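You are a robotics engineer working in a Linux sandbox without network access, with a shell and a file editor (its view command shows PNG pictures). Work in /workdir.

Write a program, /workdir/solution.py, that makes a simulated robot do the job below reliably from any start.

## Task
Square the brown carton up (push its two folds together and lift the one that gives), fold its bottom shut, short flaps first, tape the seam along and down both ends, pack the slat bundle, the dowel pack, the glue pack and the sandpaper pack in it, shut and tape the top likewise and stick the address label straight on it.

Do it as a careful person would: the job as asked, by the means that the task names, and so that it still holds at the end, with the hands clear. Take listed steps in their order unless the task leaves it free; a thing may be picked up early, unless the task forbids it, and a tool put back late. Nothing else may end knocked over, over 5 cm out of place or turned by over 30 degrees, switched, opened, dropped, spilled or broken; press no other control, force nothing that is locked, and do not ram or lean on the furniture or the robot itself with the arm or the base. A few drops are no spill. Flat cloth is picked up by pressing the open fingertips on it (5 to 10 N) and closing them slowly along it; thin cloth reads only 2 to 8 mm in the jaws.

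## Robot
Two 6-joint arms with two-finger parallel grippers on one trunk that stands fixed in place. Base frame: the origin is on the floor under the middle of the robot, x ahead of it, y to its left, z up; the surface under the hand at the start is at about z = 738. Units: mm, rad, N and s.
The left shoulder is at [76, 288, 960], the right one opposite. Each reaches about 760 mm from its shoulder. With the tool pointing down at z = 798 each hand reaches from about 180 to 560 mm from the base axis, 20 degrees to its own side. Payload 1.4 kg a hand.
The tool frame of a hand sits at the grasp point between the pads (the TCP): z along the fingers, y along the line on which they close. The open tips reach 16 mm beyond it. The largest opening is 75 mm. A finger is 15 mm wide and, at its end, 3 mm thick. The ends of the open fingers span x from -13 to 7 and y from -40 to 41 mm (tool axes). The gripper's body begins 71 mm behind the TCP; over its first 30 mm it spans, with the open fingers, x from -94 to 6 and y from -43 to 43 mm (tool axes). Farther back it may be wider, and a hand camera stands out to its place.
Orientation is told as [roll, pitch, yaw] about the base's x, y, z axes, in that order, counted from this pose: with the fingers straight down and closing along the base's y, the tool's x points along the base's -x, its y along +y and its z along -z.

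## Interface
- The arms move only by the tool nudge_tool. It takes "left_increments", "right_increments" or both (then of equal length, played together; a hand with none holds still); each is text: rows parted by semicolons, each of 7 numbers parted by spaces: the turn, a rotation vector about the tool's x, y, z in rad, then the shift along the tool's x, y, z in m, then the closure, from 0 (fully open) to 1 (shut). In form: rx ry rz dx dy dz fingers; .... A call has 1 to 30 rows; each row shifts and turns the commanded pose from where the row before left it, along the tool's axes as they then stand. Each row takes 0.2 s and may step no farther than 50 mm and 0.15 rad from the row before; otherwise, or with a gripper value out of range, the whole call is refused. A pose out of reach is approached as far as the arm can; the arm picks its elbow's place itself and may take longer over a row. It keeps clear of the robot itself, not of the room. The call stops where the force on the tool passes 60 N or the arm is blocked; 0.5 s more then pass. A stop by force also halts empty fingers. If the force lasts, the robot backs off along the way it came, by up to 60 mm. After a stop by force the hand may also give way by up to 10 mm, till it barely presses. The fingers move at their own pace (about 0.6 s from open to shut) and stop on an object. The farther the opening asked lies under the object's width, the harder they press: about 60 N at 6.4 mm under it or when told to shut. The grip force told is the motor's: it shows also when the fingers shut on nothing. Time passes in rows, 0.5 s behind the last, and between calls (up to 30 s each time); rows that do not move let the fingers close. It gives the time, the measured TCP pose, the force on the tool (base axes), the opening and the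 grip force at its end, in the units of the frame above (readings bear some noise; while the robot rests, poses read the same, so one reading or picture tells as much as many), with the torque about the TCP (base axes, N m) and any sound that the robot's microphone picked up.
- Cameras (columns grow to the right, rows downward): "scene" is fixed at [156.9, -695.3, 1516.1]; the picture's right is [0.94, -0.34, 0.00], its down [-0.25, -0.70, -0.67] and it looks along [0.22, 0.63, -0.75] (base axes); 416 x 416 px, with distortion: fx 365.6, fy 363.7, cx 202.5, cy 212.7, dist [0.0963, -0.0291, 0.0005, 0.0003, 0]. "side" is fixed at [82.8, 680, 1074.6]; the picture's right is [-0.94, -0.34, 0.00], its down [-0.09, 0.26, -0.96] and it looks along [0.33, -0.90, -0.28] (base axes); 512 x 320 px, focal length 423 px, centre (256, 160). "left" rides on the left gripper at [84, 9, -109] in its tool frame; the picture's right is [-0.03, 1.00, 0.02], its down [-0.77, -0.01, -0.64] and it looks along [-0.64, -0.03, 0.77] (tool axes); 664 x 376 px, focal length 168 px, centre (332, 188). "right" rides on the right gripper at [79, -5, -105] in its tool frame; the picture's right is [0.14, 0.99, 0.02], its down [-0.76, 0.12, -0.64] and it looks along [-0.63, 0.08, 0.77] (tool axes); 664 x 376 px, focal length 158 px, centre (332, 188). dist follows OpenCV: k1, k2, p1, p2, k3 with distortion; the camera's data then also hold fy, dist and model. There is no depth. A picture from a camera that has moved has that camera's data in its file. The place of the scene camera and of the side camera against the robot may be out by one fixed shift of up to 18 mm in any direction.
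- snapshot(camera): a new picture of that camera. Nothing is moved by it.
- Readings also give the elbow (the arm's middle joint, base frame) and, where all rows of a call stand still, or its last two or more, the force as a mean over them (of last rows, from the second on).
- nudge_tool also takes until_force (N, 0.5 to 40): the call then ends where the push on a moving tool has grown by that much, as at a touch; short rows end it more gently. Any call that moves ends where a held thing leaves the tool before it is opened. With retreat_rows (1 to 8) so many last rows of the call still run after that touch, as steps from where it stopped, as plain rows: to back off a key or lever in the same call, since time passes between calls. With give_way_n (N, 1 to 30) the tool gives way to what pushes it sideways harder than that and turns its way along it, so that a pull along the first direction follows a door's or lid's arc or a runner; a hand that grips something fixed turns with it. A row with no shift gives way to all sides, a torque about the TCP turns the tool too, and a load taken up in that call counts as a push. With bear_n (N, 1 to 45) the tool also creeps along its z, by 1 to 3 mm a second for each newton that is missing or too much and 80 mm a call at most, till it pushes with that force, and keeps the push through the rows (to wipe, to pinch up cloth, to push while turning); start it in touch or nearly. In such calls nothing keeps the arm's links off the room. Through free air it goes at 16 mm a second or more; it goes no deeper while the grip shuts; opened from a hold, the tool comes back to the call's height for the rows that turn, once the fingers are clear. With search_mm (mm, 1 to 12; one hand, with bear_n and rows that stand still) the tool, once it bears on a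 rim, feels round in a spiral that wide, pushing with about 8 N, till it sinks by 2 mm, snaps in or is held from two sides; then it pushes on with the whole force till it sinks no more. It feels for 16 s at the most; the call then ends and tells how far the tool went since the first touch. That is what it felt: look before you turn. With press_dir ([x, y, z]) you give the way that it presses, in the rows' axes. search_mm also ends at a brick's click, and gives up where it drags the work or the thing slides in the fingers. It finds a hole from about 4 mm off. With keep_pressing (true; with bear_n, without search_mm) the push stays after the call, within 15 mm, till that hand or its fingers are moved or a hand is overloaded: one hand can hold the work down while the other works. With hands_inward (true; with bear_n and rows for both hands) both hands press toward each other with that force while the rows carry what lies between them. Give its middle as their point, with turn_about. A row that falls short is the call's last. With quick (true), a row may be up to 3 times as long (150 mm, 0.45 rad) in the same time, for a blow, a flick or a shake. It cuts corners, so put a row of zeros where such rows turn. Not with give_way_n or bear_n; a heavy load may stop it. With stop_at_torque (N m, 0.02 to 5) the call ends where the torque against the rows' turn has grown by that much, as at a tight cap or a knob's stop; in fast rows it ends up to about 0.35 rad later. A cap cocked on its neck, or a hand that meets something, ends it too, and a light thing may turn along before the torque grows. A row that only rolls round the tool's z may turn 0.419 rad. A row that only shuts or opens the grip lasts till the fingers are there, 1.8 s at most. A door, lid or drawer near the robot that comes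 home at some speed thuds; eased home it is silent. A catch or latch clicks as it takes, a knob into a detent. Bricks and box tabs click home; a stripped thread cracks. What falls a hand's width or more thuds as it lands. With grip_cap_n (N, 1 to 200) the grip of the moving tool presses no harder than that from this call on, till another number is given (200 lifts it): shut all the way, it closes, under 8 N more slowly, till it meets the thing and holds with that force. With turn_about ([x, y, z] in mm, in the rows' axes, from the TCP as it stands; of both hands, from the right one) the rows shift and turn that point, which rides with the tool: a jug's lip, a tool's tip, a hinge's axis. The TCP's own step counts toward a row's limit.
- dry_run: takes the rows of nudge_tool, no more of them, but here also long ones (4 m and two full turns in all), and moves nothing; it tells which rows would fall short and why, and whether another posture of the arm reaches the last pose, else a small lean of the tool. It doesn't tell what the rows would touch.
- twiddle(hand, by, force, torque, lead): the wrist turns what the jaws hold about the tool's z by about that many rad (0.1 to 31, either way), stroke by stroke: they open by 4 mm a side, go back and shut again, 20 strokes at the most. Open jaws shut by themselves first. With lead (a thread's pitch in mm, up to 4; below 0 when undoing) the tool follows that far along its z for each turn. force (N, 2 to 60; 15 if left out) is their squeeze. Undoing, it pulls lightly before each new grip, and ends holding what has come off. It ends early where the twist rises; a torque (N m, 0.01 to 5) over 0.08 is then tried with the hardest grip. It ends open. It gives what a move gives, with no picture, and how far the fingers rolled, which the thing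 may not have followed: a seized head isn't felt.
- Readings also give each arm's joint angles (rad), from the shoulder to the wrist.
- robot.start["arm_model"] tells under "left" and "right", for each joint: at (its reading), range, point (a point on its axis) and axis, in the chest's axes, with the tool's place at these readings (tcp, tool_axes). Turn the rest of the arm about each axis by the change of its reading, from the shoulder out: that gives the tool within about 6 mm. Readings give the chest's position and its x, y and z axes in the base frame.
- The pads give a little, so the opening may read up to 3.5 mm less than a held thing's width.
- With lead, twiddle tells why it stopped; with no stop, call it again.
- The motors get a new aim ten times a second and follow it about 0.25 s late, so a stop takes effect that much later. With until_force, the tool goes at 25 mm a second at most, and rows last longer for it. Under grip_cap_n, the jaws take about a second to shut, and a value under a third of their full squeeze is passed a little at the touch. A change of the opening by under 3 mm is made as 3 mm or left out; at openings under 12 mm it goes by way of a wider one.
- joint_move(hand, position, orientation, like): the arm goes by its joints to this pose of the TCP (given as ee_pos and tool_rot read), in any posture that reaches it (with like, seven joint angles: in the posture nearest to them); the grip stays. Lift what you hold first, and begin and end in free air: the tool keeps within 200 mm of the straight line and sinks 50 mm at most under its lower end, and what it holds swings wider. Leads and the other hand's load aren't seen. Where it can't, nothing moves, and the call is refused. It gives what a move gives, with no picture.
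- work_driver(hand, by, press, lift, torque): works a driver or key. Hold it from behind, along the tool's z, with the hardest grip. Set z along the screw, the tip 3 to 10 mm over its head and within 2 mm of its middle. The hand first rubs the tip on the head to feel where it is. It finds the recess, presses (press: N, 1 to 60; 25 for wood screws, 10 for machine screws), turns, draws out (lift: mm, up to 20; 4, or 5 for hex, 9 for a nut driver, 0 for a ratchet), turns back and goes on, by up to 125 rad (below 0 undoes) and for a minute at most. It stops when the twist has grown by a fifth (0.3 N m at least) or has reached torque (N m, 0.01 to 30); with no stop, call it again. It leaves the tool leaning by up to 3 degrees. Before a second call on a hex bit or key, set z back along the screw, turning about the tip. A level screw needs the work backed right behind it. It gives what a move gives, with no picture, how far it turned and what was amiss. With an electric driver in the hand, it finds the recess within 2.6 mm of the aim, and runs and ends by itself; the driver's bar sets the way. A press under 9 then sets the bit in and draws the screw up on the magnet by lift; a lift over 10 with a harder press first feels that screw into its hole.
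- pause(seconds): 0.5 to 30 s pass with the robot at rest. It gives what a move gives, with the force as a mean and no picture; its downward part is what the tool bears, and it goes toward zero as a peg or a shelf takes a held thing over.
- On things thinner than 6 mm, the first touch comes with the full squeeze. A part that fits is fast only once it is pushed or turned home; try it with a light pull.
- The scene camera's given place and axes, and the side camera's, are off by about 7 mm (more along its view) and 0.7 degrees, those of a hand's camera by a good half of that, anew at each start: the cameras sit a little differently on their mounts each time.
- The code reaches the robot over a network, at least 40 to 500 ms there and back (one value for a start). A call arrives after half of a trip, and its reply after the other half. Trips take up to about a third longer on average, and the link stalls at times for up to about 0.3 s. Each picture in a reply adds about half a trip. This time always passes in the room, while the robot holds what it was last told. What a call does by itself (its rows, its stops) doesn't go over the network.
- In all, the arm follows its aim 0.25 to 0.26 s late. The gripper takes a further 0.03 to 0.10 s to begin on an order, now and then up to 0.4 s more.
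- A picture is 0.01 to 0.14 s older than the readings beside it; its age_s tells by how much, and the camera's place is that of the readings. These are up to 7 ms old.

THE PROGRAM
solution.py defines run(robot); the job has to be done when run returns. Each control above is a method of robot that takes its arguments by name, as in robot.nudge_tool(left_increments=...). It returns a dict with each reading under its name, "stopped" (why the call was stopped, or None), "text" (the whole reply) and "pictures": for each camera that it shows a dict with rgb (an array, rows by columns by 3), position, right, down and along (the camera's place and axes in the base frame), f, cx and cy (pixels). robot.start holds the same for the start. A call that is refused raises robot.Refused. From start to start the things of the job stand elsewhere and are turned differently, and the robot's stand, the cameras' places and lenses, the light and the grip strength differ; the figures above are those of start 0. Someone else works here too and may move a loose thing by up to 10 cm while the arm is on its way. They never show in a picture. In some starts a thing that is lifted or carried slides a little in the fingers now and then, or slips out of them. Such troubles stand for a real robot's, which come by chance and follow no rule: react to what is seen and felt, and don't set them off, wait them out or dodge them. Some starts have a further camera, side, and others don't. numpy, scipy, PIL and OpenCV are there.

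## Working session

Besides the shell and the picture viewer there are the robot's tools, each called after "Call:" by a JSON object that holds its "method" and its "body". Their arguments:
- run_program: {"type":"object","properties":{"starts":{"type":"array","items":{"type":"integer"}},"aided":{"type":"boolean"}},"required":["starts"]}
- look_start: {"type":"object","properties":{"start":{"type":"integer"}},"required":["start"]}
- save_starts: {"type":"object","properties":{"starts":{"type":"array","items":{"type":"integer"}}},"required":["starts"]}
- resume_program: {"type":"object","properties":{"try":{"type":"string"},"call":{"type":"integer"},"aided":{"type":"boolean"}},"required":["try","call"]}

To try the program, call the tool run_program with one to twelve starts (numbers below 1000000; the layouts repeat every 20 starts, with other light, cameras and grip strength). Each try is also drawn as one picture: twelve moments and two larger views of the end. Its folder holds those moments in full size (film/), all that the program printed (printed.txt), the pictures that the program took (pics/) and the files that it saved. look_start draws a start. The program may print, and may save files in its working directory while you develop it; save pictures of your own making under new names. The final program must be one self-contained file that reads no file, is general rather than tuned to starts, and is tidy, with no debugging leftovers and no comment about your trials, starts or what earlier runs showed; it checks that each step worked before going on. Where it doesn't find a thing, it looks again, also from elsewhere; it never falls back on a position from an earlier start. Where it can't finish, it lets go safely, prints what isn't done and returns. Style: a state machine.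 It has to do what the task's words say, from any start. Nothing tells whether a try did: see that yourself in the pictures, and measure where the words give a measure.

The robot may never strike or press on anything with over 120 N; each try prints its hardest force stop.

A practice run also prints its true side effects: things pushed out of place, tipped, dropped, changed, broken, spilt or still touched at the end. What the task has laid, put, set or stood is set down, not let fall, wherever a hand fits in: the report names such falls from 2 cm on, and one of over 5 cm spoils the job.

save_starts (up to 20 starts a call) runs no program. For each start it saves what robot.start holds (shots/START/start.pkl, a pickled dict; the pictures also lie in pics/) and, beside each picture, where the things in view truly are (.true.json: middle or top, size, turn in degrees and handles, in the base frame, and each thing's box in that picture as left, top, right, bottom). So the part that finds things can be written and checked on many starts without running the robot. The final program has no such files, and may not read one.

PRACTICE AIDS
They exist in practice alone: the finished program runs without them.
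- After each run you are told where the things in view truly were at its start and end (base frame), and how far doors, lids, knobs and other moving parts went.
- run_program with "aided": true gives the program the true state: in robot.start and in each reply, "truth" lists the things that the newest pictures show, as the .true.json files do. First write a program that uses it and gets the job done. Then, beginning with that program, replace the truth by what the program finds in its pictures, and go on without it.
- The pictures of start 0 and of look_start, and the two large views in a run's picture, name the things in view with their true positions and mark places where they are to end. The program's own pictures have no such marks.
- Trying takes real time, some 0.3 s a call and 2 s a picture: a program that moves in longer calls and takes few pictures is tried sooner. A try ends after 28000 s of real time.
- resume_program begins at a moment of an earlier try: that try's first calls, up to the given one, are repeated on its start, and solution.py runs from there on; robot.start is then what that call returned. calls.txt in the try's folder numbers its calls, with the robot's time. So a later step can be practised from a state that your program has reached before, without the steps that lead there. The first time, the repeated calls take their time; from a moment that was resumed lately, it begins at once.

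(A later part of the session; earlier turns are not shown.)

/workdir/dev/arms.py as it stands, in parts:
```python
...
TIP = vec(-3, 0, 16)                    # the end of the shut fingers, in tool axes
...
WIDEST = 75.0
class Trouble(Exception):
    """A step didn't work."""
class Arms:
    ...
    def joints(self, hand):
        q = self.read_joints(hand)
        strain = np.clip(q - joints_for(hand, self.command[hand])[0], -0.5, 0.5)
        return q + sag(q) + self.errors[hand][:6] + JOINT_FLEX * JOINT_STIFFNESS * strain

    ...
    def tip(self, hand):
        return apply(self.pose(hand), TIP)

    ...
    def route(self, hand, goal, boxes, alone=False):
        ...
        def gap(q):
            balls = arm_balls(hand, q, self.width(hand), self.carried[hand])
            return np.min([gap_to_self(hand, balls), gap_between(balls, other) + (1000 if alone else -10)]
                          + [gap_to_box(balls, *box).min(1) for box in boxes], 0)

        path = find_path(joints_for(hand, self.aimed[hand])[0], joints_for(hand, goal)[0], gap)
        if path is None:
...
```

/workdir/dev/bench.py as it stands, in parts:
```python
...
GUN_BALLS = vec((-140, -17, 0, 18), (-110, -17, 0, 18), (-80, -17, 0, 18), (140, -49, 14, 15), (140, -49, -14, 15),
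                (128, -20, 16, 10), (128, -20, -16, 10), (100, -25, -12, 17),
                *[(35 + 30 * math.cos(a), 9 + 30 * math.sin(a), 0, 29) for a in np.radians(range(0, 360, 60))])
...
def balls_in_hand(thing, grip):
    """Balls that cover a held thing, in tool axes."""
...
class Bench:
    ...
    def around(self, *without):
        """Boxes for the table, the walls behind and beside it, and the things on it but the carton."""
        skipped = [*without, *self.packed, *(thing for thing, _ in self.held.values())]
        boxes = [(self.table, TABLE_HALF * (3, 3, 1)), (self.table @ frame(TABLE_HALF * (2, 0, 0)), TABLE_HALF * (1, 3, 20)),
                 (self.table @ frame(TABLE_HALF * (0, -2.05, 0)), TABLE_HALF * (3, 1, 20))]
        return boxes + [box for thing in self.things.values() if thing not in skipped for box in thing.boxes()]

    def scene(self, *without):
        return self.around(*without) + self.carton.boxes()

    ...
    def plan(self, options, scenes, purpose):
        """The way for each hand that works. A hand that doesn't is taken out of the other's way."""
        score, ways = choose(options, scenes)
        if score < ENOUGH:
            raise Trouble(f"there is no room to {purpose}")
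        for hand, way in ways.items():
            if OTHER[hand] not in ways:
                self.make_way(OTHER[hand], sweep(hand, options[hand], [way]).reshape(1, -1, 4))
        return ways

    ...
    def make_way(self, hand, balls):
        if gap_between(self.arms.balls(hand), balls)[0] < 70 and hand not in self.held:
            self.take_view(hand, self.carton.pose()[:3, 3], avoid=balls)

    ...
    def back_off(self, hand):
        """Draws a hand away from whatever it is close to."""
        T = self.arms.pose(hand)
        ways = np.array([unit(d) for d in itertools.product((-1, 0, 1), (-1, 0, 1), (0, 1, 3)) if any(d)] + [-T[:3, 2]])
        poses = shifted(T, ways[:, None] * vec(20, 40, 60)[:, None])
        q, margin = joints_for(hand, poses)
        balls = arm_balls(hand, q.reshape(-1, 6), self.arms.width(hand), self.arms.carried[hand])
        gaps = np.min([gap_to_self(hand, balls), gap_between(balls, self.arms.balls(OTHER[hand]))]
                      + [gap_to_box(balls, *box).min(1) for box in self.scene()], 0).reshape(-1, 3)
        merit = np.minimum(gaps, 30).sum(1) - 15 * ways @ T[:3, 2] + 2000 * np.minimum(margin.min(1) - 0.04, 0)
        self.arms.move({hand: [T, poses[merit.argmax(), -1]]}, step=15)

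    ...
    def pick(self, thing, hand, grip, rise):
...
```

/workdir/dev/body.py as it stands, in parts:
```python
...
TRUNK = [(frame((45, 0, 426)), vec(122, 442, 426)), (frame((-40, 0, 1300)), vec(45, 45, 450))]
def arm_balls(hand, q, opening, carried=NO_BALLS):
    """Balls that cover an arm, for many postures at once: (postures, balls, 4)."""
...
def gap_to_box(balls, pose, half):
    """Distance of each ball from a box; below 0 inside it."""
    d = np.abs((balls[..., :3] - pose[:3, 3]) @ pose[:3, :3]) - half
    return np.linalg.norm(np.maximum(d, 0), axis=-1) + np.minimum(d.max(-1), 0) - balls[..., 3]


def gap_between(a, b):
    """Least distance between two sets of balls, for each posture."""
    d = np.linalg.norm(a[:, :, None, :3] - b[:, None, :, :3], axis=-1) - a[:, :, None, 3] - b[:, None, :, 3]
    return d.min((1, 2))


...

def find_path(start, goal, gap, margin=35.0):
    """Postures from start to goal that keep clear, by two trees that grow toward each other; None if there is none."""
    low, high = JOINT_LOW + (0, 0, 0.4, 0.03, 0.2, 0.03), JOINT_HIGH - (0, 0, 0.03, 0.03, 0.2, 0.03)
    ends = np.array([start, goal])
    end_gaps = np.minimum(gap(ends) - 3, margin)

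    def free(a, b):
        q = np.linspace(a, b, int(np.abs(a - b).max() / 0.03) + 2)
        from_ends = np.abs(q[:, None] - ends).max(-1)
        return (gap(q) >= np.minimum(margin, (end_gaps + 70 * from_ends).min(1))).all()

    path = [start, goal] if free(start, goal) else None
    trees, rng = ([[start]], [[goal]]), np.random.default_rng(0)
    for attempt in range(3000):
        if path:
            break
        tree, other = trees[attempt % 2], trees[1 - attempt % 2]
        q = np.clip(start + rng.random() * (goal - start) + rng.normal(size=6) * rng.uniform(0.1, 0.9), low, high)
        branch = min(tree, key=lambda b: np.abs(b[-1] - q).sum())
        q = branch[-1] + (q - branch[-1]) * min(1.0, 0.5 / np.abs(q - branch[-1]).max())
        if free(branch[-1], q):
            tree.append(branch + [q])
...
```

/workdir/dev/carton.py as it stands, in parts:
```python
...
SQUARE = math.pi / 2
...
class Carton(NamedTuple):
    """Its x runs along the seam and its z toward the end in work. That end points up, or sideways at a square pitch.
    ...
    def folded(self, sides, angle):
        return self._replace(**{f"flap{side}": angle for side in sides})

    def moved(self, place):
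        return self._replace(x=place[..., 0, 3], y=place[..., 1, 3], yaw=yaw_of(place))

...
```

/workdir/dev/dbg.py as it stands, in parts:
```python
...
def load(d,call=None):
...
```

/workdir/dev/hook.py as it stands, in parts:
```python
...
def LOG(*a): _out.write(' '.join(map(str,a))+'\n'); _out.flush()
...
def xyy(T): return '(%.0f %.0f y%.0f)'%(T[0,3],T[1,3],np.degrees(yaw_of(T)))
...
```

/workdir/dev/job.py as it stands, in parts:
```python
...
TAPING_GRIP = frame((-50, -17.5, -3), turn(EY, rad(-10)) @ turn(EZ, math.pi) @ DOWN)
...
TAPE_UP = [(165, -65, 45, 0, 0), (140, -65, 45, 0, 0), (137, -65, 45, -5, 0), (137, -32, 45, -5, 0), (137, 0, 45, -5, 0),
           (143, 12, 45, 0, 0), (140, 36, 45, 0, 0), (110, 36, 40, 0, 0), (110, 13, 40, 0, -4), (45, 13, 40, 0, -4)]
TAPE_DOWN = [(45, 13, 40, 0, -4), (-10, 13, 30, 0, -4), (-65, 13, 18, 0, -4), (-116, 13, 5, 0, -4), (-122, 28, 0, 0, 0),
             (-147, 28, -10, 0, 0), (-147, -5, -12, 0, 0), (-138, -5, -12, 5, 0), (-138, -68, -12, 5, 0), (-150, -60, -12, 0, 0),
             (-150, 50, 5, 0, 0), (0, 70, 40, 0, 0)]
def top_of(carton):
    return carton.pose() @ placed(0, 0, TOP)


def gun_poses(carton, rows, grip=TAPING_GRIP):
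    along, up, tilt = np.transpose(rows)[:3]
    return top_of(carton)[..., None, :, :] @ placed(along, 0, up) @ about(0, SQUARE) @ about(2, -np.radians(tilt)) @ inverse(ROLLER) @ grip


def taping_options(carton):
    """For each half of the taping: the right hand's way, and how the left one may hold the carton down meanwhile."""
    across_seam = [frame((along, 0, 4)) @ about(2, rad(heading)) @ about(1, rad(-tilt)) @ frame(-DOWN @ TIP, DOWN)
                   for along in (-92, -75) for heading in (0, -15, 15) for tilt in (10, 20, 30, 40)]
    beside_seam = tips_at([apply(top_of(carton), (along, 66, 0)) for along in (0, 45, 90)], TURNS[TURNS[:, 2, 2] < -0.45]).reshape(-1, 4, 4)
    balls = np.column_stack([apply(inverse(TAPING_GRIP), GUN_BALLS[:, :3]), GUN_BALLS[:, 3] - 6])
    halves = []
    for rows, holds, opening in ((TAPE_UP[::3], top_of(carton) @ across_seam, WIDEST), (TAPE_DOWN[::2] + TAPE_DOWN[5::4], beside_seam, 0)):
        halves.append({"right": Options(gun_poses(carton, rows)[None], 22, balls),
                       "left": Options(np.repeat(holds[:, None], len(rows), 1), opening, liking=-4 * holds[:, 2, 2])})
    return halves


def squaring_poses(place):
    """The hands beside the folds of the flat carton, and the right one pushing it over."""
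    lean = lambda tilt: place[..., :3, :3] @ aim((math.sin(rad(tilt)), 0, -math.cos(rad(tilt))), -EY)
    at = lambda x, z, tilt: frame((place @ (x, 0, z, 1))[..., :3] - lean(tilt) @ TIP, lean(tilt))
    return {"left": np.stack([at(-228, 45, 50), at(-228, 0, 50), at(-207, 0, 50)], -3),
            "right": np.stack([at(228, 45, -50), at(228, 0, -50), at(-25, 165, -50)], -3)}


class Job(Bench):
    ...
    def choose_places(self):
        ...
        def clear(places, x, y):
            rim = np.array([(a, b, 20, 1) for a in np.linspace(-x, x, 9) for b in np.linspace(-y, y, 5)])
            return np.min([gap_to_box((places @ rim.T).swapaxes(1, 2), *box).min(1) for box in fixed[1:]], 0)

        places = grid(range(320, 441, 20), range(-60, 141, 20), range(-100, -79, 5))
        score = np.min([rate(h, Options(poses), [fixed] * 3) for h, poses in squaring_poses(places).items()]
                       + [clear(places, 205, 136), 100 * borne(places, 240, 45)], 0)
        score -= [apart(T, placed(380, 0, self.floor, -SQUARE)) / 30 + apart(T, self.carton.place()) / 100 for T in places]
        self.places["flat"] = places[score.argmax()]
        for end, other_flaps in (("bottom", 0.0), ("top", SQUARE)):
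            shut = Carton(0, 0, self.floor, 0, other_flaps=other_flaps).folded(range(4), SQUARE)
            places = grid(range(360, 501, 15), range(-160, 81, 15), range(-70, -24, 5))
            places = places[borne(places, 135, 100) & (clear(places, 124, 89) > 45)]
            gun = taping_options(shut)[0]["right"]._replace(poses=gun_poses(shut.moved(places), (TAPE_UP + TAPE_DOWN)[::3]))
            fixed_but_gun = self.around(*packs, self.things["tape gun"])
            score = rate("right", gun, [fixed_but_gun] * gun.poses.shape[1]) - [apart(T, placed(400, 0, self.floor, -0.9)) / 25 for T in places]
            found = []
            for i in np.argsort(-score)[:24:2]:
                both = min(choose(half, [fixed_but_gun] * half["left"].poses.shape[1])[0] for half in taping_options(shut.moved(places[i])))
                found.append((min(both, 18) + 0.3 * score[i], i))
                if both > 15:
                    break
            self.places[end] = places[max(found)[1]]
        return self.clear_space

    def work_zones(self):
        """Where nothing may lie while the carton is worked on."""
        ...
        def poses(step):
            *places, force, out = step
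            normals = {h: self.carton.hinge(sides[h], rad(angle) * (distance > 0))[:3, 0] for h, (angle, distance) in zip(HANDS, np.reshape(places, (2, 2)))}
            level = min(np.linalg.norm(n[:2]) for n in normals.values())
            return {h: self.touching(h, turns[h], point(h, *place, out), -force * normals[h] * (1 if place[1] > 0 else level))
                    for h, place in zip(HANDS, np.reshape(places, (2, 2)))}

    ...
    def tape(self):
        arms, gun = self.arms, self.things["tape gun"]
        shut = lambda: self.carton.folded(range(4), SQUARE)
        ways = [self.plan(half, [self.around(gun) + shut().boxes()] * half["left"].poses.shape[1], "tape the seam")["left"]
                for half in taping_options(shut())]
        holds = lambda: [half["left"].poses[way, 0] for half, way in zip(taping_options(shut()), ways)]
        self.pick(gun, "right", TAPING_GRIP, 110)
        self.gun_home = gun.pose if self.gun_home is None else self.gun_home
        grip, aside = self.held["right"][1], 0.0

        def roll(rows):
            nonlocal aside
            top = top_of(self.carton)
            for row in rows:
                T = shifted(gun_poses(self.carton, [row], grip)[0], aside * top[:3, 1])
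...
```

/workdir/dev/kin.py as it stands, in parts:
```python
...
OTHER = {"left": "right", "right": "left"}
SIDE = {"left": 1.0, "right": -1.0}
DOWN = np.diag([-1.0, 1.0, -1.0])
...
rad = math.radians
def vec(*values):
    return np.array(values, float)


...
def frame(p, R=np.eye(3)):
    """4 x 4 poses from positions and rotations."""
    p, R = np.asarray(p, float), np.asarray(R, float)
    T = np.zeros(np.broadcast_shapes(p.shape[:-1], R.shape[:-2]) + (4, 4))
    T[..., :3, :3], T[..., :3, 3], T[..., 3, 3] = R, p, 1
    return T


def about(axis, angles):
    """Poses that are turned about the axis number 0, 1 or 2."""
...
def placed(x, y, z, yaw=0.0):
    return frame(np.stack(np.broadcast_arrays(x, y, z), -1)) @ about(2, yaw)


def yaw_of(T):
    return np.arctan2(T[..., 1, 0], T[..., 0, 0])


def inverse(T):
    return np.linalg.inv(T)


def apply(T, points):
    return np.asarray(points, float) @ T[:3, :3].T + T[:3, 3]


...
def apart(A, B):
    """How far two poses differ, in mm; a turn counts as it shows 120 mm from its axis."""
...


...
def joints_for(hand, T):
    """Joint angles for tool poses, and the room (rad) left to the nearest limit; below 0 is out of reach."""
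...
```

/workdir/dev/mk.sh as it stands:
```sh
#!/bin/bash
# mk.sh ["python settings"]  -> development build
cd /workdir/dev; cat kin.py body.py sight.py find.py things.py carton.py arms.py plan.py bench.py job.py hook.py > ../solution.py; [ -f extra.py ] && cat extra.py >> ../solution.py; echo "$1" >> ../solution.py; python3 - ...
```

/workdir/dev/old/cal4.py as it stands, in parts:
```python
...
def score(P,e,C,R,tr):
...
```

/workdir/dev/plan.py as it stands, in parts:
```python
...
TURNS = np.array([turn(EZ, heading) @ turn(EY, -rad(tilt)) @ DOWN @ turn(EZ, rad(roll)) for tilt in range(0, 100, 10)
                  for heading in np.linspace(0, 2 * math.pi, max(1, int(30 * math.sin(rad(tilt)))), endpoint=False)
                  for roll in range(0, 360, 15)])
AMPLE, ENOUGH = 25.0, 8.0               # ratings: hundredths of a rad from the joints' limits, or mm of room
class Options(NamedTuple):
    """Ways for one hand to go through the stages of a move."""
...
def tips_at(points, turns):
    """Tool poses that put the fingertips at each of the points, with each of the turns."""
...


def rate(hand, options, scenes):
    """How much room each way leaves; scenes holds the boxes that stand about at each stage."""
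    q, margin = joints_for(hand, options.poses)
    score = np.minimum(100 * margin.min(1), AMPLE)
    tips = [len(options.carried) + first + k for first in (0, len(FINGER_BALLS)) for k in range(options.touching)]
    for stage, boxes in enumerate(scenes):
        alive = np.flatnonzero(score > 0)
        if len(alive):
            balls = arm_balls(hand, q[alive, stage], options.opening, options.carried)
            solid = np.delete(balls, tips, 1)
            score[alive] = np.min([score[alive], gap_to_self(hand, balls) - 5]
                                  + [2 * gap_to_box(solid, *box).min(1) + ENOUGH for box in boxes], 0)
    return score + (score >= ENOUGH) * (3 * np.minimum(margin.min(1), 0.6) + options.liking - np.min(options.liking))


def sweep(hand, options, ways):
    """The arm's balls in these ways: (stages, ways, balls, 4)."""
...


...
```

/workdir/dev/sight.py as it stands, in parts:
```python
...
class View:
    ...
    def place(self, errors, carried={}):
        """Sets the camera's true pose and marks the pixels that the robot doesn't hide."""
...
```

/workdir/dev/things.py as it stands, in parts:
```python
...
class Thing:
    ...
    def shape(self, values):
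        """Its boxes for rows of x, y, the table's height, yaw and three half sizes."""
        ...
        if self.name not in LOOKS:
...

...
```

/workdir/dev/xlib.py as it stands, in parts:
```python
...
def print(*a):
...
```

```bash
cd /workdir/runs; ls -d 04[0-5]*; for r in 04[0-3]*; do echo "--- $r"; cut -c1-150 $r/out.txt | grep -v '^ ' | head -22; done; ls 043_start5
```

```text
040_start5
041_start5
042_start5
043_start5
044_start5
045_start5
--- 040_start5
turn 10.045966769475882 az -98 tilt 50 cam[-1.  -0.   0.2]
l t494 [469,52,937] err [5,-24,72] [-12,-2,1] F [-2,0,14] w 0.0 
[165   0 -70] 45 -> [168.   1. -65.] tilt 45 ax [ 0. -1.] F [ 0.2  0.5 -4. ] L [-0.9 -1.  14.9]
[140   0 -70] 45 -> [143.   1. -66.] tilt 45 ax [ 0. -1.] F [ 0.6  1.3 -4.2] L [-0.6  0.1 13.1]
[137   0 -70] 45 (-2,0,0) -> [139.   1. -66.] tilt 45 ax [-0. -1.] F [ 2.2  0.9 -3.1] L [-1.4 -0.1 13.8]
[137   0 -70] 45 (-3,0,0) -> [138.   2. -66.] tilt 45 ax [-0. -1.] F [ 3.7  1.3 -3.5] L [-0.6 -0.8 15.6]
[137   0 -70] 45 (-4,0,0) -> [137.   2. -66.] tilt 45 ax [-0. -1.] F [ 3.7  0.3 -3.4] L [-0.7  0.4 15.1]
[137   0 -70] 45 (-5,0,0) -> [136.   2. -66.] tilt 45 ax [-0. -1.] F [ 4.9  0.4 -4.9] L [-2.4  0.5 14.6]
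[137   0 -70] 45 (-6,0,0) -> [135.   2. -66.] tilt 46 ax [-0. -1.] F [ 4.5 -0.7 -4.6] L [-1.4 -0.  15.9]
[137   0 -60] 45 (-5,0,0) -> [136.  -1. -61.] tilt 46 ax [-1.  0.] F [ 4.2 -0.2 -5.3] L [-0.7  0.1 14. ]
[137   0 -50] 45 (-5,0,0) -> [136.  -1. -50.] tilt 46 ax [-1. -0.] F [ 4.3 -1.1 -4. ] L [-0.3  0.  14.8]
[137   0 -40] 45 (-5,0,0) -> [136.  -1. -41.] tilt 46 ax [-1. -0.] F [ 5.2 -0.9 -3.5] L [-1.3  0.1 14.7]
[137   0 -30] 45 (-5,0,0) -> [136.  -1. -32.] tilt 46 ax [-1. -0.] F [ 4.2 -0.3 -5.4] L [-1.   0.3 15. ]
[137   0 -20] 45 (-5,0,0) -> [136.  -1. -23.] tilt 46 ax [-1.  0.] F [ 5.3  1.  -5.1] L [-1.9 -0.2 14.4]
[137   0 -10] 45 (-5,0,0) -> [136.  -1. -12.] tilt 46 ax [-1. -0.] F [ 4.6 -0.7 -4.8] L [-1.7 -0.9 15.1]
[137   0   0] 45 (-5,0,0) -> [136.  -1.  -2.] tilt 46 ax [-1.  0.] F [ 4.8 -0.5 -3.9] L [-1.5  1.5 14.2]
[160   0   0] 45 -> [160.   1.   6.] tilt 45 ax [-0. -1.] F [-0.8 -0.6 -4.8] L [-0.5 -0.4 13.4]
[-100    0   60] 20 -> [-102.   -2.   68.] tilt 21 ax [ 0. -1.] F [ 0.6 -0.6 -3. ] L [-0.7  0.1 14.1]
[-100    0   20] 20 -> [-103.    2.   30.] tilt 21 ax [ 0. -1.] F [-0.9  0.9 -3.2] L [-1.1 -0.4 13.2]
[-100    0   20] 10 (0,0,-5) -> [-104.   -1.   27.] tilt 11 ax [ 0. -1.] F [ 0.4 -0.7  1.5] L [-2.5 -0.9 12.7]
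[-110    0   20] 10 (0,0,-5) -> [-108.   -1.   27.] tilt 11 ax [-1. -1.] F [ 0.8 -1.6  0.8] L [-0.8 -0.3 13.1]
[-120    0   20] 10 (0,0,-5) -> [-116.   -1.   26.] tilt 10 ax [-1. -1.] F [ 0.7 -1.1  0.4] L [-0.6  1.5 13.3]
--- 041_start5
r t569 [473,-465,780] err [-4,-3,-7] [-2,1,0] F [0,0,-3] w 21.8 
r t570 [474,-464,774] err [8,2,7] [1,-3,0] F [-1,1,0] w 21.8 
l t592 [355,52,941] err [10,-7,14] [-2,-3,0] F [0,-1,3] w 0.0 
r t592 [485,-63,954] err [13,8,30] [4,-5,0] F [-2,0,7] w 0.0 
l t596 [378,91,941] err [-5,-10,14] [-3,0,-1] F [-4,1,4] w 0.0 
r t596 [409,-78,955] err [30,12,27] [4,-8,-1] F [3,1,4] w 0.0 
!! travel goal left -0.1 [0.03,0.65,2.92,-1.64,0.79,1.77]
--- 042_start5
l t605 [365,72,940] err [11,-7,13] [-2,-3,0] F [-1,0,4] w 0.0 
r t605 [410,-95,952] err [8,6,21] [2,-3,0] F [1,0,7] w 0.0 
l t607 [376,82,940] err [-2,-14,14] [-4,-1,-1] F [-3,-1,3] w 0.0 
r t607 [405,-86,953] err [21,3,21] [2,-6,-1] F [2,0,5] w 0.0 
l t636 [390,137,875] err [11,12,-2] [1,0,3] F [-2,9,2] w 45.4 
r t636 [393,-134,879] err [11,-9,2] [0,0,-3] F [0,-8,0] w 45.1 
l t638 [391,136,916] err [6,11,-8] [1,0,2] F [-1,7,-1] w 45.4 
r t638 [396,-135,919] err [6,-10,-4] [-1,0,-2] F [0,-7,0] w 45.1 
l t640 [402,135,922] err [9,11,10] [-1,-3,1] F [-2,10,3] w 45.4 
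r t640 [403,-135,909] err [5,-12,-2] [-1,-1,-2] F [-1,-8,0] w 45.1 
l t642 [407,136,854] err [4,11,-3] [1,0,1] F [-2,6,1] w 45.4 
r t642 [410,-134,856] err [3,-10,0] [0,-1,-1] F [-1,-5,0] w 45.1 
l t670 [387,127,838] err [4,3,-1] [0,0,1] F [1,0,0] w 45.4 
r t670 [417,-153,839] err [18,-28,1] [-1,-1,-7] F [-8,-16,6] w 45.4 
l t672 [396,133,869] err [5,10,-7] [1,0,2] F [-1,7,-1] w 45.4 
r t672 [412,-136,870] err [7,-12,-6] [-1,-1,-2] F [1,-8,-1] w 45.1 
l t674 [404,133,865] err [5,9,-3] [1,0,2] F [0,5,0] w 45.4 
r t674 [420,-135,873] err [6,-12,6] [-1,-3,-1] F [-1,-6,4] w 45.1 
l t676 [407,125,829] err [0,1,-1] [0,0,0] F [-2,2,1] w 45.4 
r t676 [451,-136,886] err [28,-14,58] [4,-7,-4] F [1,-10,20] w 44.4 
--- 043_start5
l t637 [388,135,876] err [14,16,-4] [1,0,4] F [-1,10,1] w 45.4 
r t637 [394,-135,879] err [16,-13,1] [-1,-1,-5] F [1,-10,0] w 45.1 
l t640 [387,135,896] err [13,15,-10] [1,1,4] F [-1,10,0] w 45.4 
r t640 [395,-135,901] err [16,-14,-5] [-1,0,-5] F [1,-9,-2] w 45.1 
l t646 [385,134,876] err [21,23,-6] [1,0,6] F [-2,18,2] w 45.4 
r t646 [395,-134,880] err [26,-21,-2] [-2,-2,-8] F [2,-17,0] w 45.1 
l t648 [380,131,900] err [16,20,-8] [1,0,5] F [-2,14,-1] w 45.6 
r t648 [397,-136,900] err [29,-24,-8] [-3,-1,-8] F [3,-16,1] w 45.1 
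l t654 [373,129,882] err [19,26,-2] [0,0,6] F [-2,20,3] w 45.6 
r t654 [397,-134,881] err [39,-30,-3] [-3,-3,-11] F [2,-21,0] w 45.1 
l t657 [353,120,914] err [-1,18,2] [-2,2,0] F [-4,16,2] w 45.6 
r t657 [402,-135,896] err [44,-31,-15] [-5,-2,-13] F [4,-16,-4] w 45.1 
calls.txt
cmds.pkl
film
film.png
log.pkl
out.txt
pics
printed.txt
solution.py
```

```bash
cd /workdir/runs; cut -c1-130 040_start5/out.txt | tail -n +26 | head -24; cd ../dev; cat > /tmp/a.py <<'E'
import sys; sys.path.insert(0,'/workdir/dev')
from dbg import *
for i in range(20):
    j=load(i,13); t=j.table; L=j.things
    print(i,'tab yaw %.0f near %.0f'%(np.degrees(yaw_of(t)),t[:3,0]@t[:3,3]-372),'leaf',xyy(L['leaflet'].pose),'label',xyy(L['label'].pose),'gun',xyy(L['tape gun'].pose),'cart',xyy(j.carton.place()))
E
python3 /tmp/a.py
```

```text
  >> ['heard: rip']
[-100    0   20] 10 (0,0,-5) -> [-104.   -1.   27.] tilt 11 ax [ 0. -1.] F [ 0.4 -0.7  1.5] L [-2.5 -0.9 12.7]
[-110    0   20] 10 (0,0,-5) -> [-108.   -1.   27.] tilt 11 ax [-1. -1.] F [ 0.8 -1.6  0.8] L [-0.8 -0.3 13.1]
[-120    0   20] 10 (0,0,-5) -> [-116.   -1.   26.] tilt 10 ax [-1. -1.] F [ 0.7 -1.1  0.4] L [-0.6  1.5 13.3]
  !! self [ 15.6 137.9  -3.1]
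  >> ['heard: rip']
[-148    0   -5] -14 -> [-151.   -1.   -2.] tilt -14 ax [ 0. -0.] F [-1.   1.5 -4. ] L [-1.1 -0.4 14.1]
[-145    0   -5] -14 (2,0,0) -> [-145.   -1.   -1.] tilt -14 ax [-0. -0.] F [-3.1  0.8 -4.5] L [-2.1 -1.1 13.5]
[-145    0   -5] -14 (3,0,0) -> [-145.   -1.    0.] tilt -14 ax [-0. -0.] F [-2.5  0.4 -3. ] L [-0.5 -1.2 12.9]
  >> ['heard: rip']
[-145    0   -5] -14 (4,0,0) -> [-144.   -1.   -0.] tilt -15 ax [-0. -0.] F [-2.6 -0.6 -4.6] L [-1.4 -1.  11.9]
[-145    0   -5] -14 (5,0,0) -> [-143.   -1.   -0.] tilt -15 ax [-0. -0.] F [-3.6  0.4 -4. ] L [-1.  -1.2 12.8]
[-145    0  -15] -14 (5,0,0) -> [-143.   -1.   -4.] tilt -14 ax [-0. -0.] F [-4.1 -0.8 -3.5] L [-0.5 -0.9 12.8]
[-145    0  -25] -14 (5,0,0) -> [-144.   -1.  -14.] tilt -14 ax [-0. -1.] F [-3.5  0.1 -3.3] L [-2.  -1.1 12.4]
  >> ['heard: rip']
[-145    0  -35] -14 (5,0,0) -> [-144.   -1.  -24.] tilt -14 ax [-0. -0.] F [-3.9  0.8 -3.1] L [-0.7 -0.6 13.1]
  >> ['heard: rip']
[-145    0  -45] -14 (5,0,0) -> [-144.   -1.  -32.] tilt -14 ax [-0. -1.] F [-5.8  0.7 -3.5] L [-0.4 -1.  13.3]
[-145    0  -55] -14 (5,0,0) -> [-144.    0.  -41.] tilt -14 ax [-0. -1.] F [-3.9 -0.6 -2.9] L [-1.3 -0.6 12.9]
[-145    0  -65] -14 (5,0,0) -> [-144.    1.  -49.] tilt -13 ax [-1. -2.] F [-2.8 -0.6 -3. ] L [-0.1 -1.  12.6]
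  !! self [ 10.9 137.9  -9.6]
  >> ['the left upper arm leant on something,up to 12 N']
[-175    0  -60] -14 -> [-156.  -17.  -53.] tilt -12 ax [-6. -2.] F [ 7.2 -7.9 -3.8] L [ 0.8 -1.1 13.2]
  !! self [ 10.8 137.9  -9.6]
0 tab yaw -4 near 148 leaf (694 -196 y-5) label (509 -491 y-4) gun (301 -567 y-38) cart (318 -217 y-94)
1 tab yaw 15 near 244 leaf (776 99 y18) label (755 -226 y7) gun (520 -360 y-23) cart (413 37 y-53)
2 tab yaw -11 near 116 leaf (665 -109 y-11) label (448 -385 y-11) gun (245 -445 y3) cart (293 -88 y-101)
3 tab yaw 2 near 200 leaf (746 150 y-1) label (659 -265 y-11) gun (421 -314 y-31) cart (451 39 y-58)
4 tab yaw -11 near 232 leaf (720 -110 y-9) label (577 -408 y-5) gun (323 -521 y47) cart (383 -157 y-78)
5 tab yaw 7 near 104 leaf (634 111 y8) label (510 -215 y7) gun (477 -413 y57) cart (250 -67 y-89)
6 tab yaw 7 near 180 leaf (705 169 y13) label (660 -264 y9) gun (411 -319 y7) cart (416 -34 y-64)
7 tab yaw -11 near 188 leaf (714 -211 y-11) label (517 -436 y-13) gun (399 -592 y-8) cart (303 -218 y-114)
8 tab yaw -8 near 208 leaf (751 -132 y-8) label (553 -417 y-8) gun (355 -492 y-1) cart (380 -139 y-96)
9 tab yaw -9 near 180 leaf (713 -146 y-9) label (600 -431 y-33) gun (313 -512 y58) cart (419 -180 y-84)
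10 tab yaw -7 near 232 leaf (788 -92 y-7) label (606 -265 y7) gun (391 -423 y23) cart (382 -90 y-103)
11 tab yaw 2 near 204 leaf (681 -183 y4) label (633 -481 y-10) gun (424 -558 y67) cart (377 -210 y-74)
12 tab yaw 8 near 272 leaf (821 9 y8) label (687 -181 y13) gun (563 -425 y5) cart (455 -103 y-76)
13 tab yaw 6 near 120 leaf (667 15 y6) label (541 -211 y-1) gun (387 -416 y34) cart (320 -47 y-74)
14 tab yaw -31 near 96 leaf (546 -360 y-31) label (252 -546 y-31) gun (34 -532 y-54) cart (199 -222 y-120)
15 tab yaw -10 near 172 leaf (685 -126 y-2) label (513 -499 y-13) gun (295 -518 y33) cart (348 -211 y-95)
16 tab yaw 0 near 212 leaf (772 23 y-4) label (632 -313 y-11) gun (419 -337 y-17) cart (465 -23 y-84)
17 tab yaw -12 near 160 leaf (684 -239 y-11) label (470 -510 y-11) gun (265 -549 y-18) cart (306 -217 y-100)
18 tab yaw -1 near 164 leaf (724 -73 y-1) label (581 -389 y-8) gun (329 -494 y8) cart (342 -161 y-69)
19 tab yaw 12 near 204 leaf (757 135 y11) label (640 -65 y-2) gun (575 -297 y37) cart (423 71 y-98)
```

```bash
cd /workdir/dev; cat > /tmp/a.py <<'E'
import sys; sys.path.insert(0,'/workdir/dev')
from dbg import *
_f=S.find_path
def fp(a,b,gap,margin=35.):
    t=time.time(); p=_f(a,b,gap)
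    if p is None: print(gap(np.linspace(a,b,20)), time.time()-t, _f(a,b,gap,20.) is None)
    return p
S.find_path=fp
for i in (2,4):
    j=load(i)
    try: getattr(j,j.state)()
    except Trouble as e: print(e, j.arms.tip('left'), np.round(j.arms.joints('left'),2).tolist())
E
python3 /tmp/a.py
```

```text
   1 plan move the slat bundle 30 r az83 tilt12 cam[10 -1 0]
[46 27 9 -7 -21 -34 -51 -59 -59 -52 -44 -34 -23 -25 -9 11 15 23 36 37] 9.533310413360596 False
the right arm finds no free way [363 -6 920] [0.72, 0.45, 1.45, 1.08, 1.19, -1.63]
   1 plan move the slat bundle 29 r az11 tilt32 cam[-8 2 -5]
[28 -1 -31 -57 -58 -57 -21 13 17 16 16 3 -26 -43 -49 -48 -37 -7 21 36] 12.534003973007202 True
the right arm finds no free way [460 -90 974] [0.78, 0.63, 1.09, 0.84, 1.39, -1.25]
```

```bash
cd /workdir/dev; cat > ed.py <<'E'
"""tiny edit helper"""
def sub(f,*pairs):
    s=open('/workdir/dev/'+f).read()
    for a,b in zip(pairs[::2],pairs[1::2]):
        assert s.count(a)==1,(f,s.count(a),a[:80])
        s=s.replace(a,b)
    open('/workdir/dev/'+f,'w').write(s)
def cut(f,a,b,new):
    """replace from the start of a up to the start of b (None = end of file)"""
    s=open('/workdir/dev/'+f).read(); assert s.count(a)==1,(f,s.count(a),a[:80]); i=s.index(a); j=s.index(b,i+1) if b else len(s)
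    open('/workdir/dev/'+f,'w').write(s[:i]+new+s[j:])
E
python3 - <<'E'
from ed import *
cut('body.py','def gap_between(a, b):','def find_path','''def gap_to_boxes(balls, boxes, plenty=80.0):
    """Least distance of the balls from the boxes, for each posture."""
    gap, lowest = np.full(len(balls), plenty), (balls[..., 2] - balls[..., 3]).min(0)
    low, high = (balls[..., :3] - balls[..., 3:]).min((0, 1)), (balls[..., :3] + balls[..., 3:]).max((0, 1))
    for pose, half in boxes:
        extent = np.abs(pose[:3, :3]) @ half + plenty
        if (low < pose[:3, 3] + extent).all() and (high > pose[:3, 3] - extent).all():
            gap = np.minimum(gap, gap_to_box(balls[:, lowest < pose[2, 3] + extent[2]], pose, half).min(1))
    return gap


def gap_between(a, b):
    """Least distance between two sets of balls, for each posture."""
    squares = (a[..., :3] ** 2).sum(-1)[..., None] + (b[..., :3] ** 2).sum(-1)[:, None] - 2 * a[..., :3] @ b[..., :3].swapaxes(1, 2)
    return ((np.sqrt(np.abs(squares)) - b[:, None, :, 3]).min(2) - a[..., 3]).min(1)


def gap_to_self(hand, balls):
    """Least distance of an arm from the trunk, and of its hand from its own upper arm."""
    foot = np.broadcast_to(vec(60, 300 * SIDE[hand], 900, 55), (len(balls), 1, 4))
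    return np.minimum(gap_between(balls[:, :-13], np.concatenate([balls[:, -6:], foot], 1)), gap_to_boxes(balls[:, :-3], TRUNK))


''')
sub('body.py','''    d = np.abs((balls[..., :3] - pose[:3, 3]) @ pose[:3, :3]) - half
    return np.linalg.norm(np.maximum(d, 0), axis=-1) + np.minimum(d.max(-1), 0) - balls[..., 3]''',
'''    d = np.abs(pose[:3, :3].T @ (balls[..., :3] - pose[:3, 3]).reshape(-1, 3).T) - half[:, None]
    return (np.sqrt((np.maximum(d, 0) ** 2).sum(0)) + np.minimum(d.max(0), 0)).reshape(balls.shape[:-1]) - balls[..., 3]''',
'def find_path(start, goal, gap, margin=35.0):','def find_path(start, goal, gap, margin):','range(3000)','range(1500)')
sub('arms.py','''            return np.min([gap_to_self(hand, balls), gap_between(balls, other) + (1000 if alone else -10)]
                          + [gap_to_box(balls, *box).min(1) for box in boxes], 0)

        path = find_path(joints_for(hand, self.aimed[hand])[0], joints_for(hand, goal)[0], gap)''',
'''            return np.min([gap_to_self(hand, balls), gap_between(balls, other) + (1000 if alone else -10), gap_to_boxes(balls, boxes)], 0)

        ends = joints_for(hand, self.aimed[hand])[0], joints_for(hand, goal)[0]
        path = find_path(*ends, gap, 35.0) or find_path(*ends, gap, 20.0)''')
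sub('plan.py','''            score[alive] = np.min([score[alive], gap_to_self(hand, balls) - 5]
                                  + [2 * gap_to_box(solid, *box).min(1) + ENOUGH for box in boxes], 0)''',
'''            score[alive] = np.min([score[alive], gap_to_self(hand, balls) - 5, 2 * gap_to_boxes(solid, boxes, 10.0) + ENOUGH], 0)''')
sub('bench.py','''                self.make_way(OTHER[hand], sweep(hand, options[hand], [way]).reshape(1, -1, 4))''',
'''                q = np.vstack([self.arms.joints(hand), joints_for(hand, options[hand].poses[way])[0]])
                self.make_way(OTHER[hand], arm_balls(hand, np.linspace(q[:-1], q[1:], 3).reshape(-1, 6), 40).reshape(1, -1, 4))''',
'''gap_between(balls, self.arms.balls(OTHER[hand]))]
                      + [gap_to_box(balls, *box).min(1) for box in self.scene()], 0).reshape(-1, 3)''',
'''gap_between(balls, self.arms.balls(OTHER[hand])),
                       gap_to_boxes(balls, self.scene())], 0).reshape(-1, 3)''',
'''[gap_to_box(balls, *box).min(1) for box in self.scene()], 0)
        merit = np.minimum(gap, 40) - 2 * np.abs(q - self.arms.joints(hand)).max(1)''',
'''[gap_to_boxes(balls, self.scene())], 0)
        merit = np.minimum(gap, 40) - 2 * np.abs(q - self.arms.joints(hand)).max(1) + np.minimum(SIDE[hand] * poses[:, 1, 3] - 100, 0) / 12''')
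cut('job.py','def taping_options(carton):','def squaring_poses','''def holds_on(carton):
    """How the left hand may hold the carton down: open across the seam, and shut beside it."""
    across = [frame((along, 0, 4)) @ about(2, rad(heading)) @ about(1, rad(-tilt)) @ frame(-DOWN @ TIP, DOWN)
              for along in (-92, -75) for heading in (0, -15, 15) for tilt in (10, 20, 30, 40)]
    beside = tips_at([apply(top_of(carton), (along, 70, 0)) for along in (-10, 40, 90)], TURNS[TURNS[:, 2, 2] < -0.55])
    return top_of(carton) @ across, beside.reshape(-1, 4, 4)


def plan_taping(carton, boxes):
    """The best hold for each half of the tape's way, and the rating of the whole."""
    balls = np.column_stack([apply(inverse(TAPING_GRIP), GUN_BALLS[:, :3]), GUN_BALLS[:, 3] - 6])
    boxes, rating, ways = boxes + carton.folded(range(4), SQUARE).boxes(), AMPLE, []
    for rows, holds, opening in zip((TAPE_UP[::3], TAPE_DOWN[::2] + TAPE_DOWN[5::4]), holds_on(carton), (WIDEST, 0)):
        gun, holder = Options(gun_poses(carton, rows)[None], 22, balls), Options(holds[:, None], opening)
        scores = rate("left", holder, [boxes])
        fair = np.flatnonzero(scores >= min(ENOUGH, scores.max()))
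        scores = np.minimum(scores[fair], gap_between(sweep("left", holder, fair)[0], sweep("right", gun, [0]).reshape(1, -1, 4)) - 10)
        best = np.argmax(scores - 6 * holds[fair, 2, 2])
        rating = min(rating, scores[best], rate("right", gun, [boxes] * len(rows))[0])
        ways.append(fair[best])
    return rating, ways


''')
cut('job.py','            places = grid(range(360, 501, 15)','        return self.clear_space\n\n    def work_zones','''            places = grid(range(410, 511, 20), range(-200, 101, 20), range(-60, -9, 5))
            places = places[borne(places, 135, 100) & (clear(places, 124, 89) > 30)]
            gun = Options(gun_poses(shut.moved(places), (TAPE_UP + TAPE_DOWN)[::3]), 22, balls_in_hand(self.things["tape gun"], TAPING_GRIP) - (0, 0, 0, 6))
            places = places[rate("right", gun, [fixed] * gun.poses.shape[1]) > 15]
            # The seam has to point between the left shoulder and the trunk.
            cost = np.abs((inverse(places) @ (100, 170, 0, 1))[:, 1]) + [apart(T, placed(445, -40, self.floor, -0.7)) / 2 for T in places]
            found = []
            for i in np.argsort(cost)[:60]:
                found.append((plan_taping(shut.moved(places[i]), fixed)[0], i))
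                if found[-1][0] > 15:
                    break
            if not found:
                raise Trouble("there is no room to work on the carton")
            self.places[end] = places[max(found)[1]]
            LOG("   tape place", len(found), max(found)[0])
''')
sub('job.py','''        for end, other_flaps in (("bottom", 0.0), ("top", SQUARE)):
''','''        fixed = self.around(*packs, self.things["tape gun"])
        for end, other_flaps in (("bottom", 0.0), ("top", SQUARE)):
''')
cut('job.py','        ways = [self.plan(half,','        self.pick(gun, "right", TAPING_GRIP, 110)','''        rating, ways = plan_taping(self.carton, self.around(gun))
        if rating < 0:
            raise Trouble("there is no room to tape the seam")
        holds = lambda: [poses[way] for poses, way in zip(holds_on(self.carton), ways)]
''')
E
./mk.sh ""; cat > /tmp/a.py <<'E'
import sys; sys.path.insert(0,'/workdir/dev')
from dbg import *
j=load(0); sc=j.around()[:3]; of=float(sys.argv[1])*SQUARE
for psi in (-15,-25,-35,-45,-55):
  for x in (410,440,470,500):
    print(psi,x,*['%3.0f'%plan_taping(Carton(x,y,j.floor,rad(psi),other_flaps=of),sc)[0] for y in range(-200,121,40)],flush=True)
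E
time (python3 /tmp/a.py 0 > /tmp/0.txt & python3 /tmp/a.py 1 > /tmp/1.txt; wait); paste /tmp/0.txt /tmp/1.txt
```

```text
-15 410 -54  -8  -2  -5  -5 -20 -20 -20 -17	-15 410 -144 -140 -86 -36 -16  -3 -20 -20 -17
-15 440 -88 -44 -17  -4  -0  -3 -12 -26 -45	-15 440 -150 -155 -93 -38 -18  -4  -3  -3  -3
-15 470 -125 -82 -57 -44 -40 -43 -52 -66 -85	-15 470 -152 -155 -79 -36 -17  -3   8  -5 -24
-15 500 -164 -124 -99 -87 -83 -86 -95 -109 -127	-15 500 -141 -212 -58 -30 -19 -23 -33 -47 -67
-25 410  -3   3   4 -18 -25 -25 -25 -18 -16	-25 410 -141 -43 -19  -5 -25 -25 -25 -18 -36
-25 440  -4   2  13   6   3   3   3   4 -10	-25 440 -170 -49 -22  -7  -8  -8  -8  -8 -26
-25 470 -31  -6   9  17  18  15   6  -7 -24	-25 470 -131 -47 -22  -7   5  13  13  10 -19
-25 500 -68 -44 -30 -22 -21 -24 -33 -46 -63	-25 500 -85 -40 -20  -6   6  17  18  11  -6
-35 410  10  -4 -18 -18 -18 -12 -12 -28 -45	-35 410 -23  -7 -18 -18 -18 -12 -12 -36 -42
-35 440   9  17  10  11  11  12 -10 -22 -45	-35 440 -28 -10  -7  -7  -7  -7 -12 -25 -44
-35 470  10  18  18  18  19  13 -10 -25 -45	-35 470 -28 -11   2  14  15  15   0 -16 -43
-35 500  -0  17  18  18  18   7 -13 -25 -37	-35 500 -24  -9   3  14  18  15   3 -14 -33
-45 410  -0  -1  -1  -1  -6 -17 -38 -48 -49	-45 410 -13  -1  -1 -13 -13 -14 -37 -51 -64
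-45 440  18  18  19  13  -8 -22 -36 -46 -50	-45 440  -0  -0  -0  -0  -0 -10 -35 -42 -59
-45 470  18  18  19   7 -14 -20 -36 -41 -53	-45 470  -1  11  17  18   6  -7 -28 -33 -56
-45 500  11  17  11  -0 -17 -19 -35 -35 -57	-45 500   1  12  16   7  -0  -5 -16 -29 -54
-55 410  18  10  -6 -21 -30 -41 -47 -53 -61	-55 410 -10 -10 -10 -10 -25 -39 -52 -67 -70
-55 440   3   1 -17 -24 -36 -33 -50 -52 -64	-55 440  13   5  -2  -2 -16 -28 -54 -58 -59
-55 470  -0  -8 -23 -24 -36 -38 -54 -53 -68	-55 470  -0  -1  -6 -15 -13 -25 -52 -55 -58
-55 500 -21 -15 -22 -24 -37 -41 -54 -58 -76	-55 500  -0 -16 -23 -23 -20 -31 -53 -58 -54
real	0m27.677s
user	0m35.127s
sys	0m14.186s
```

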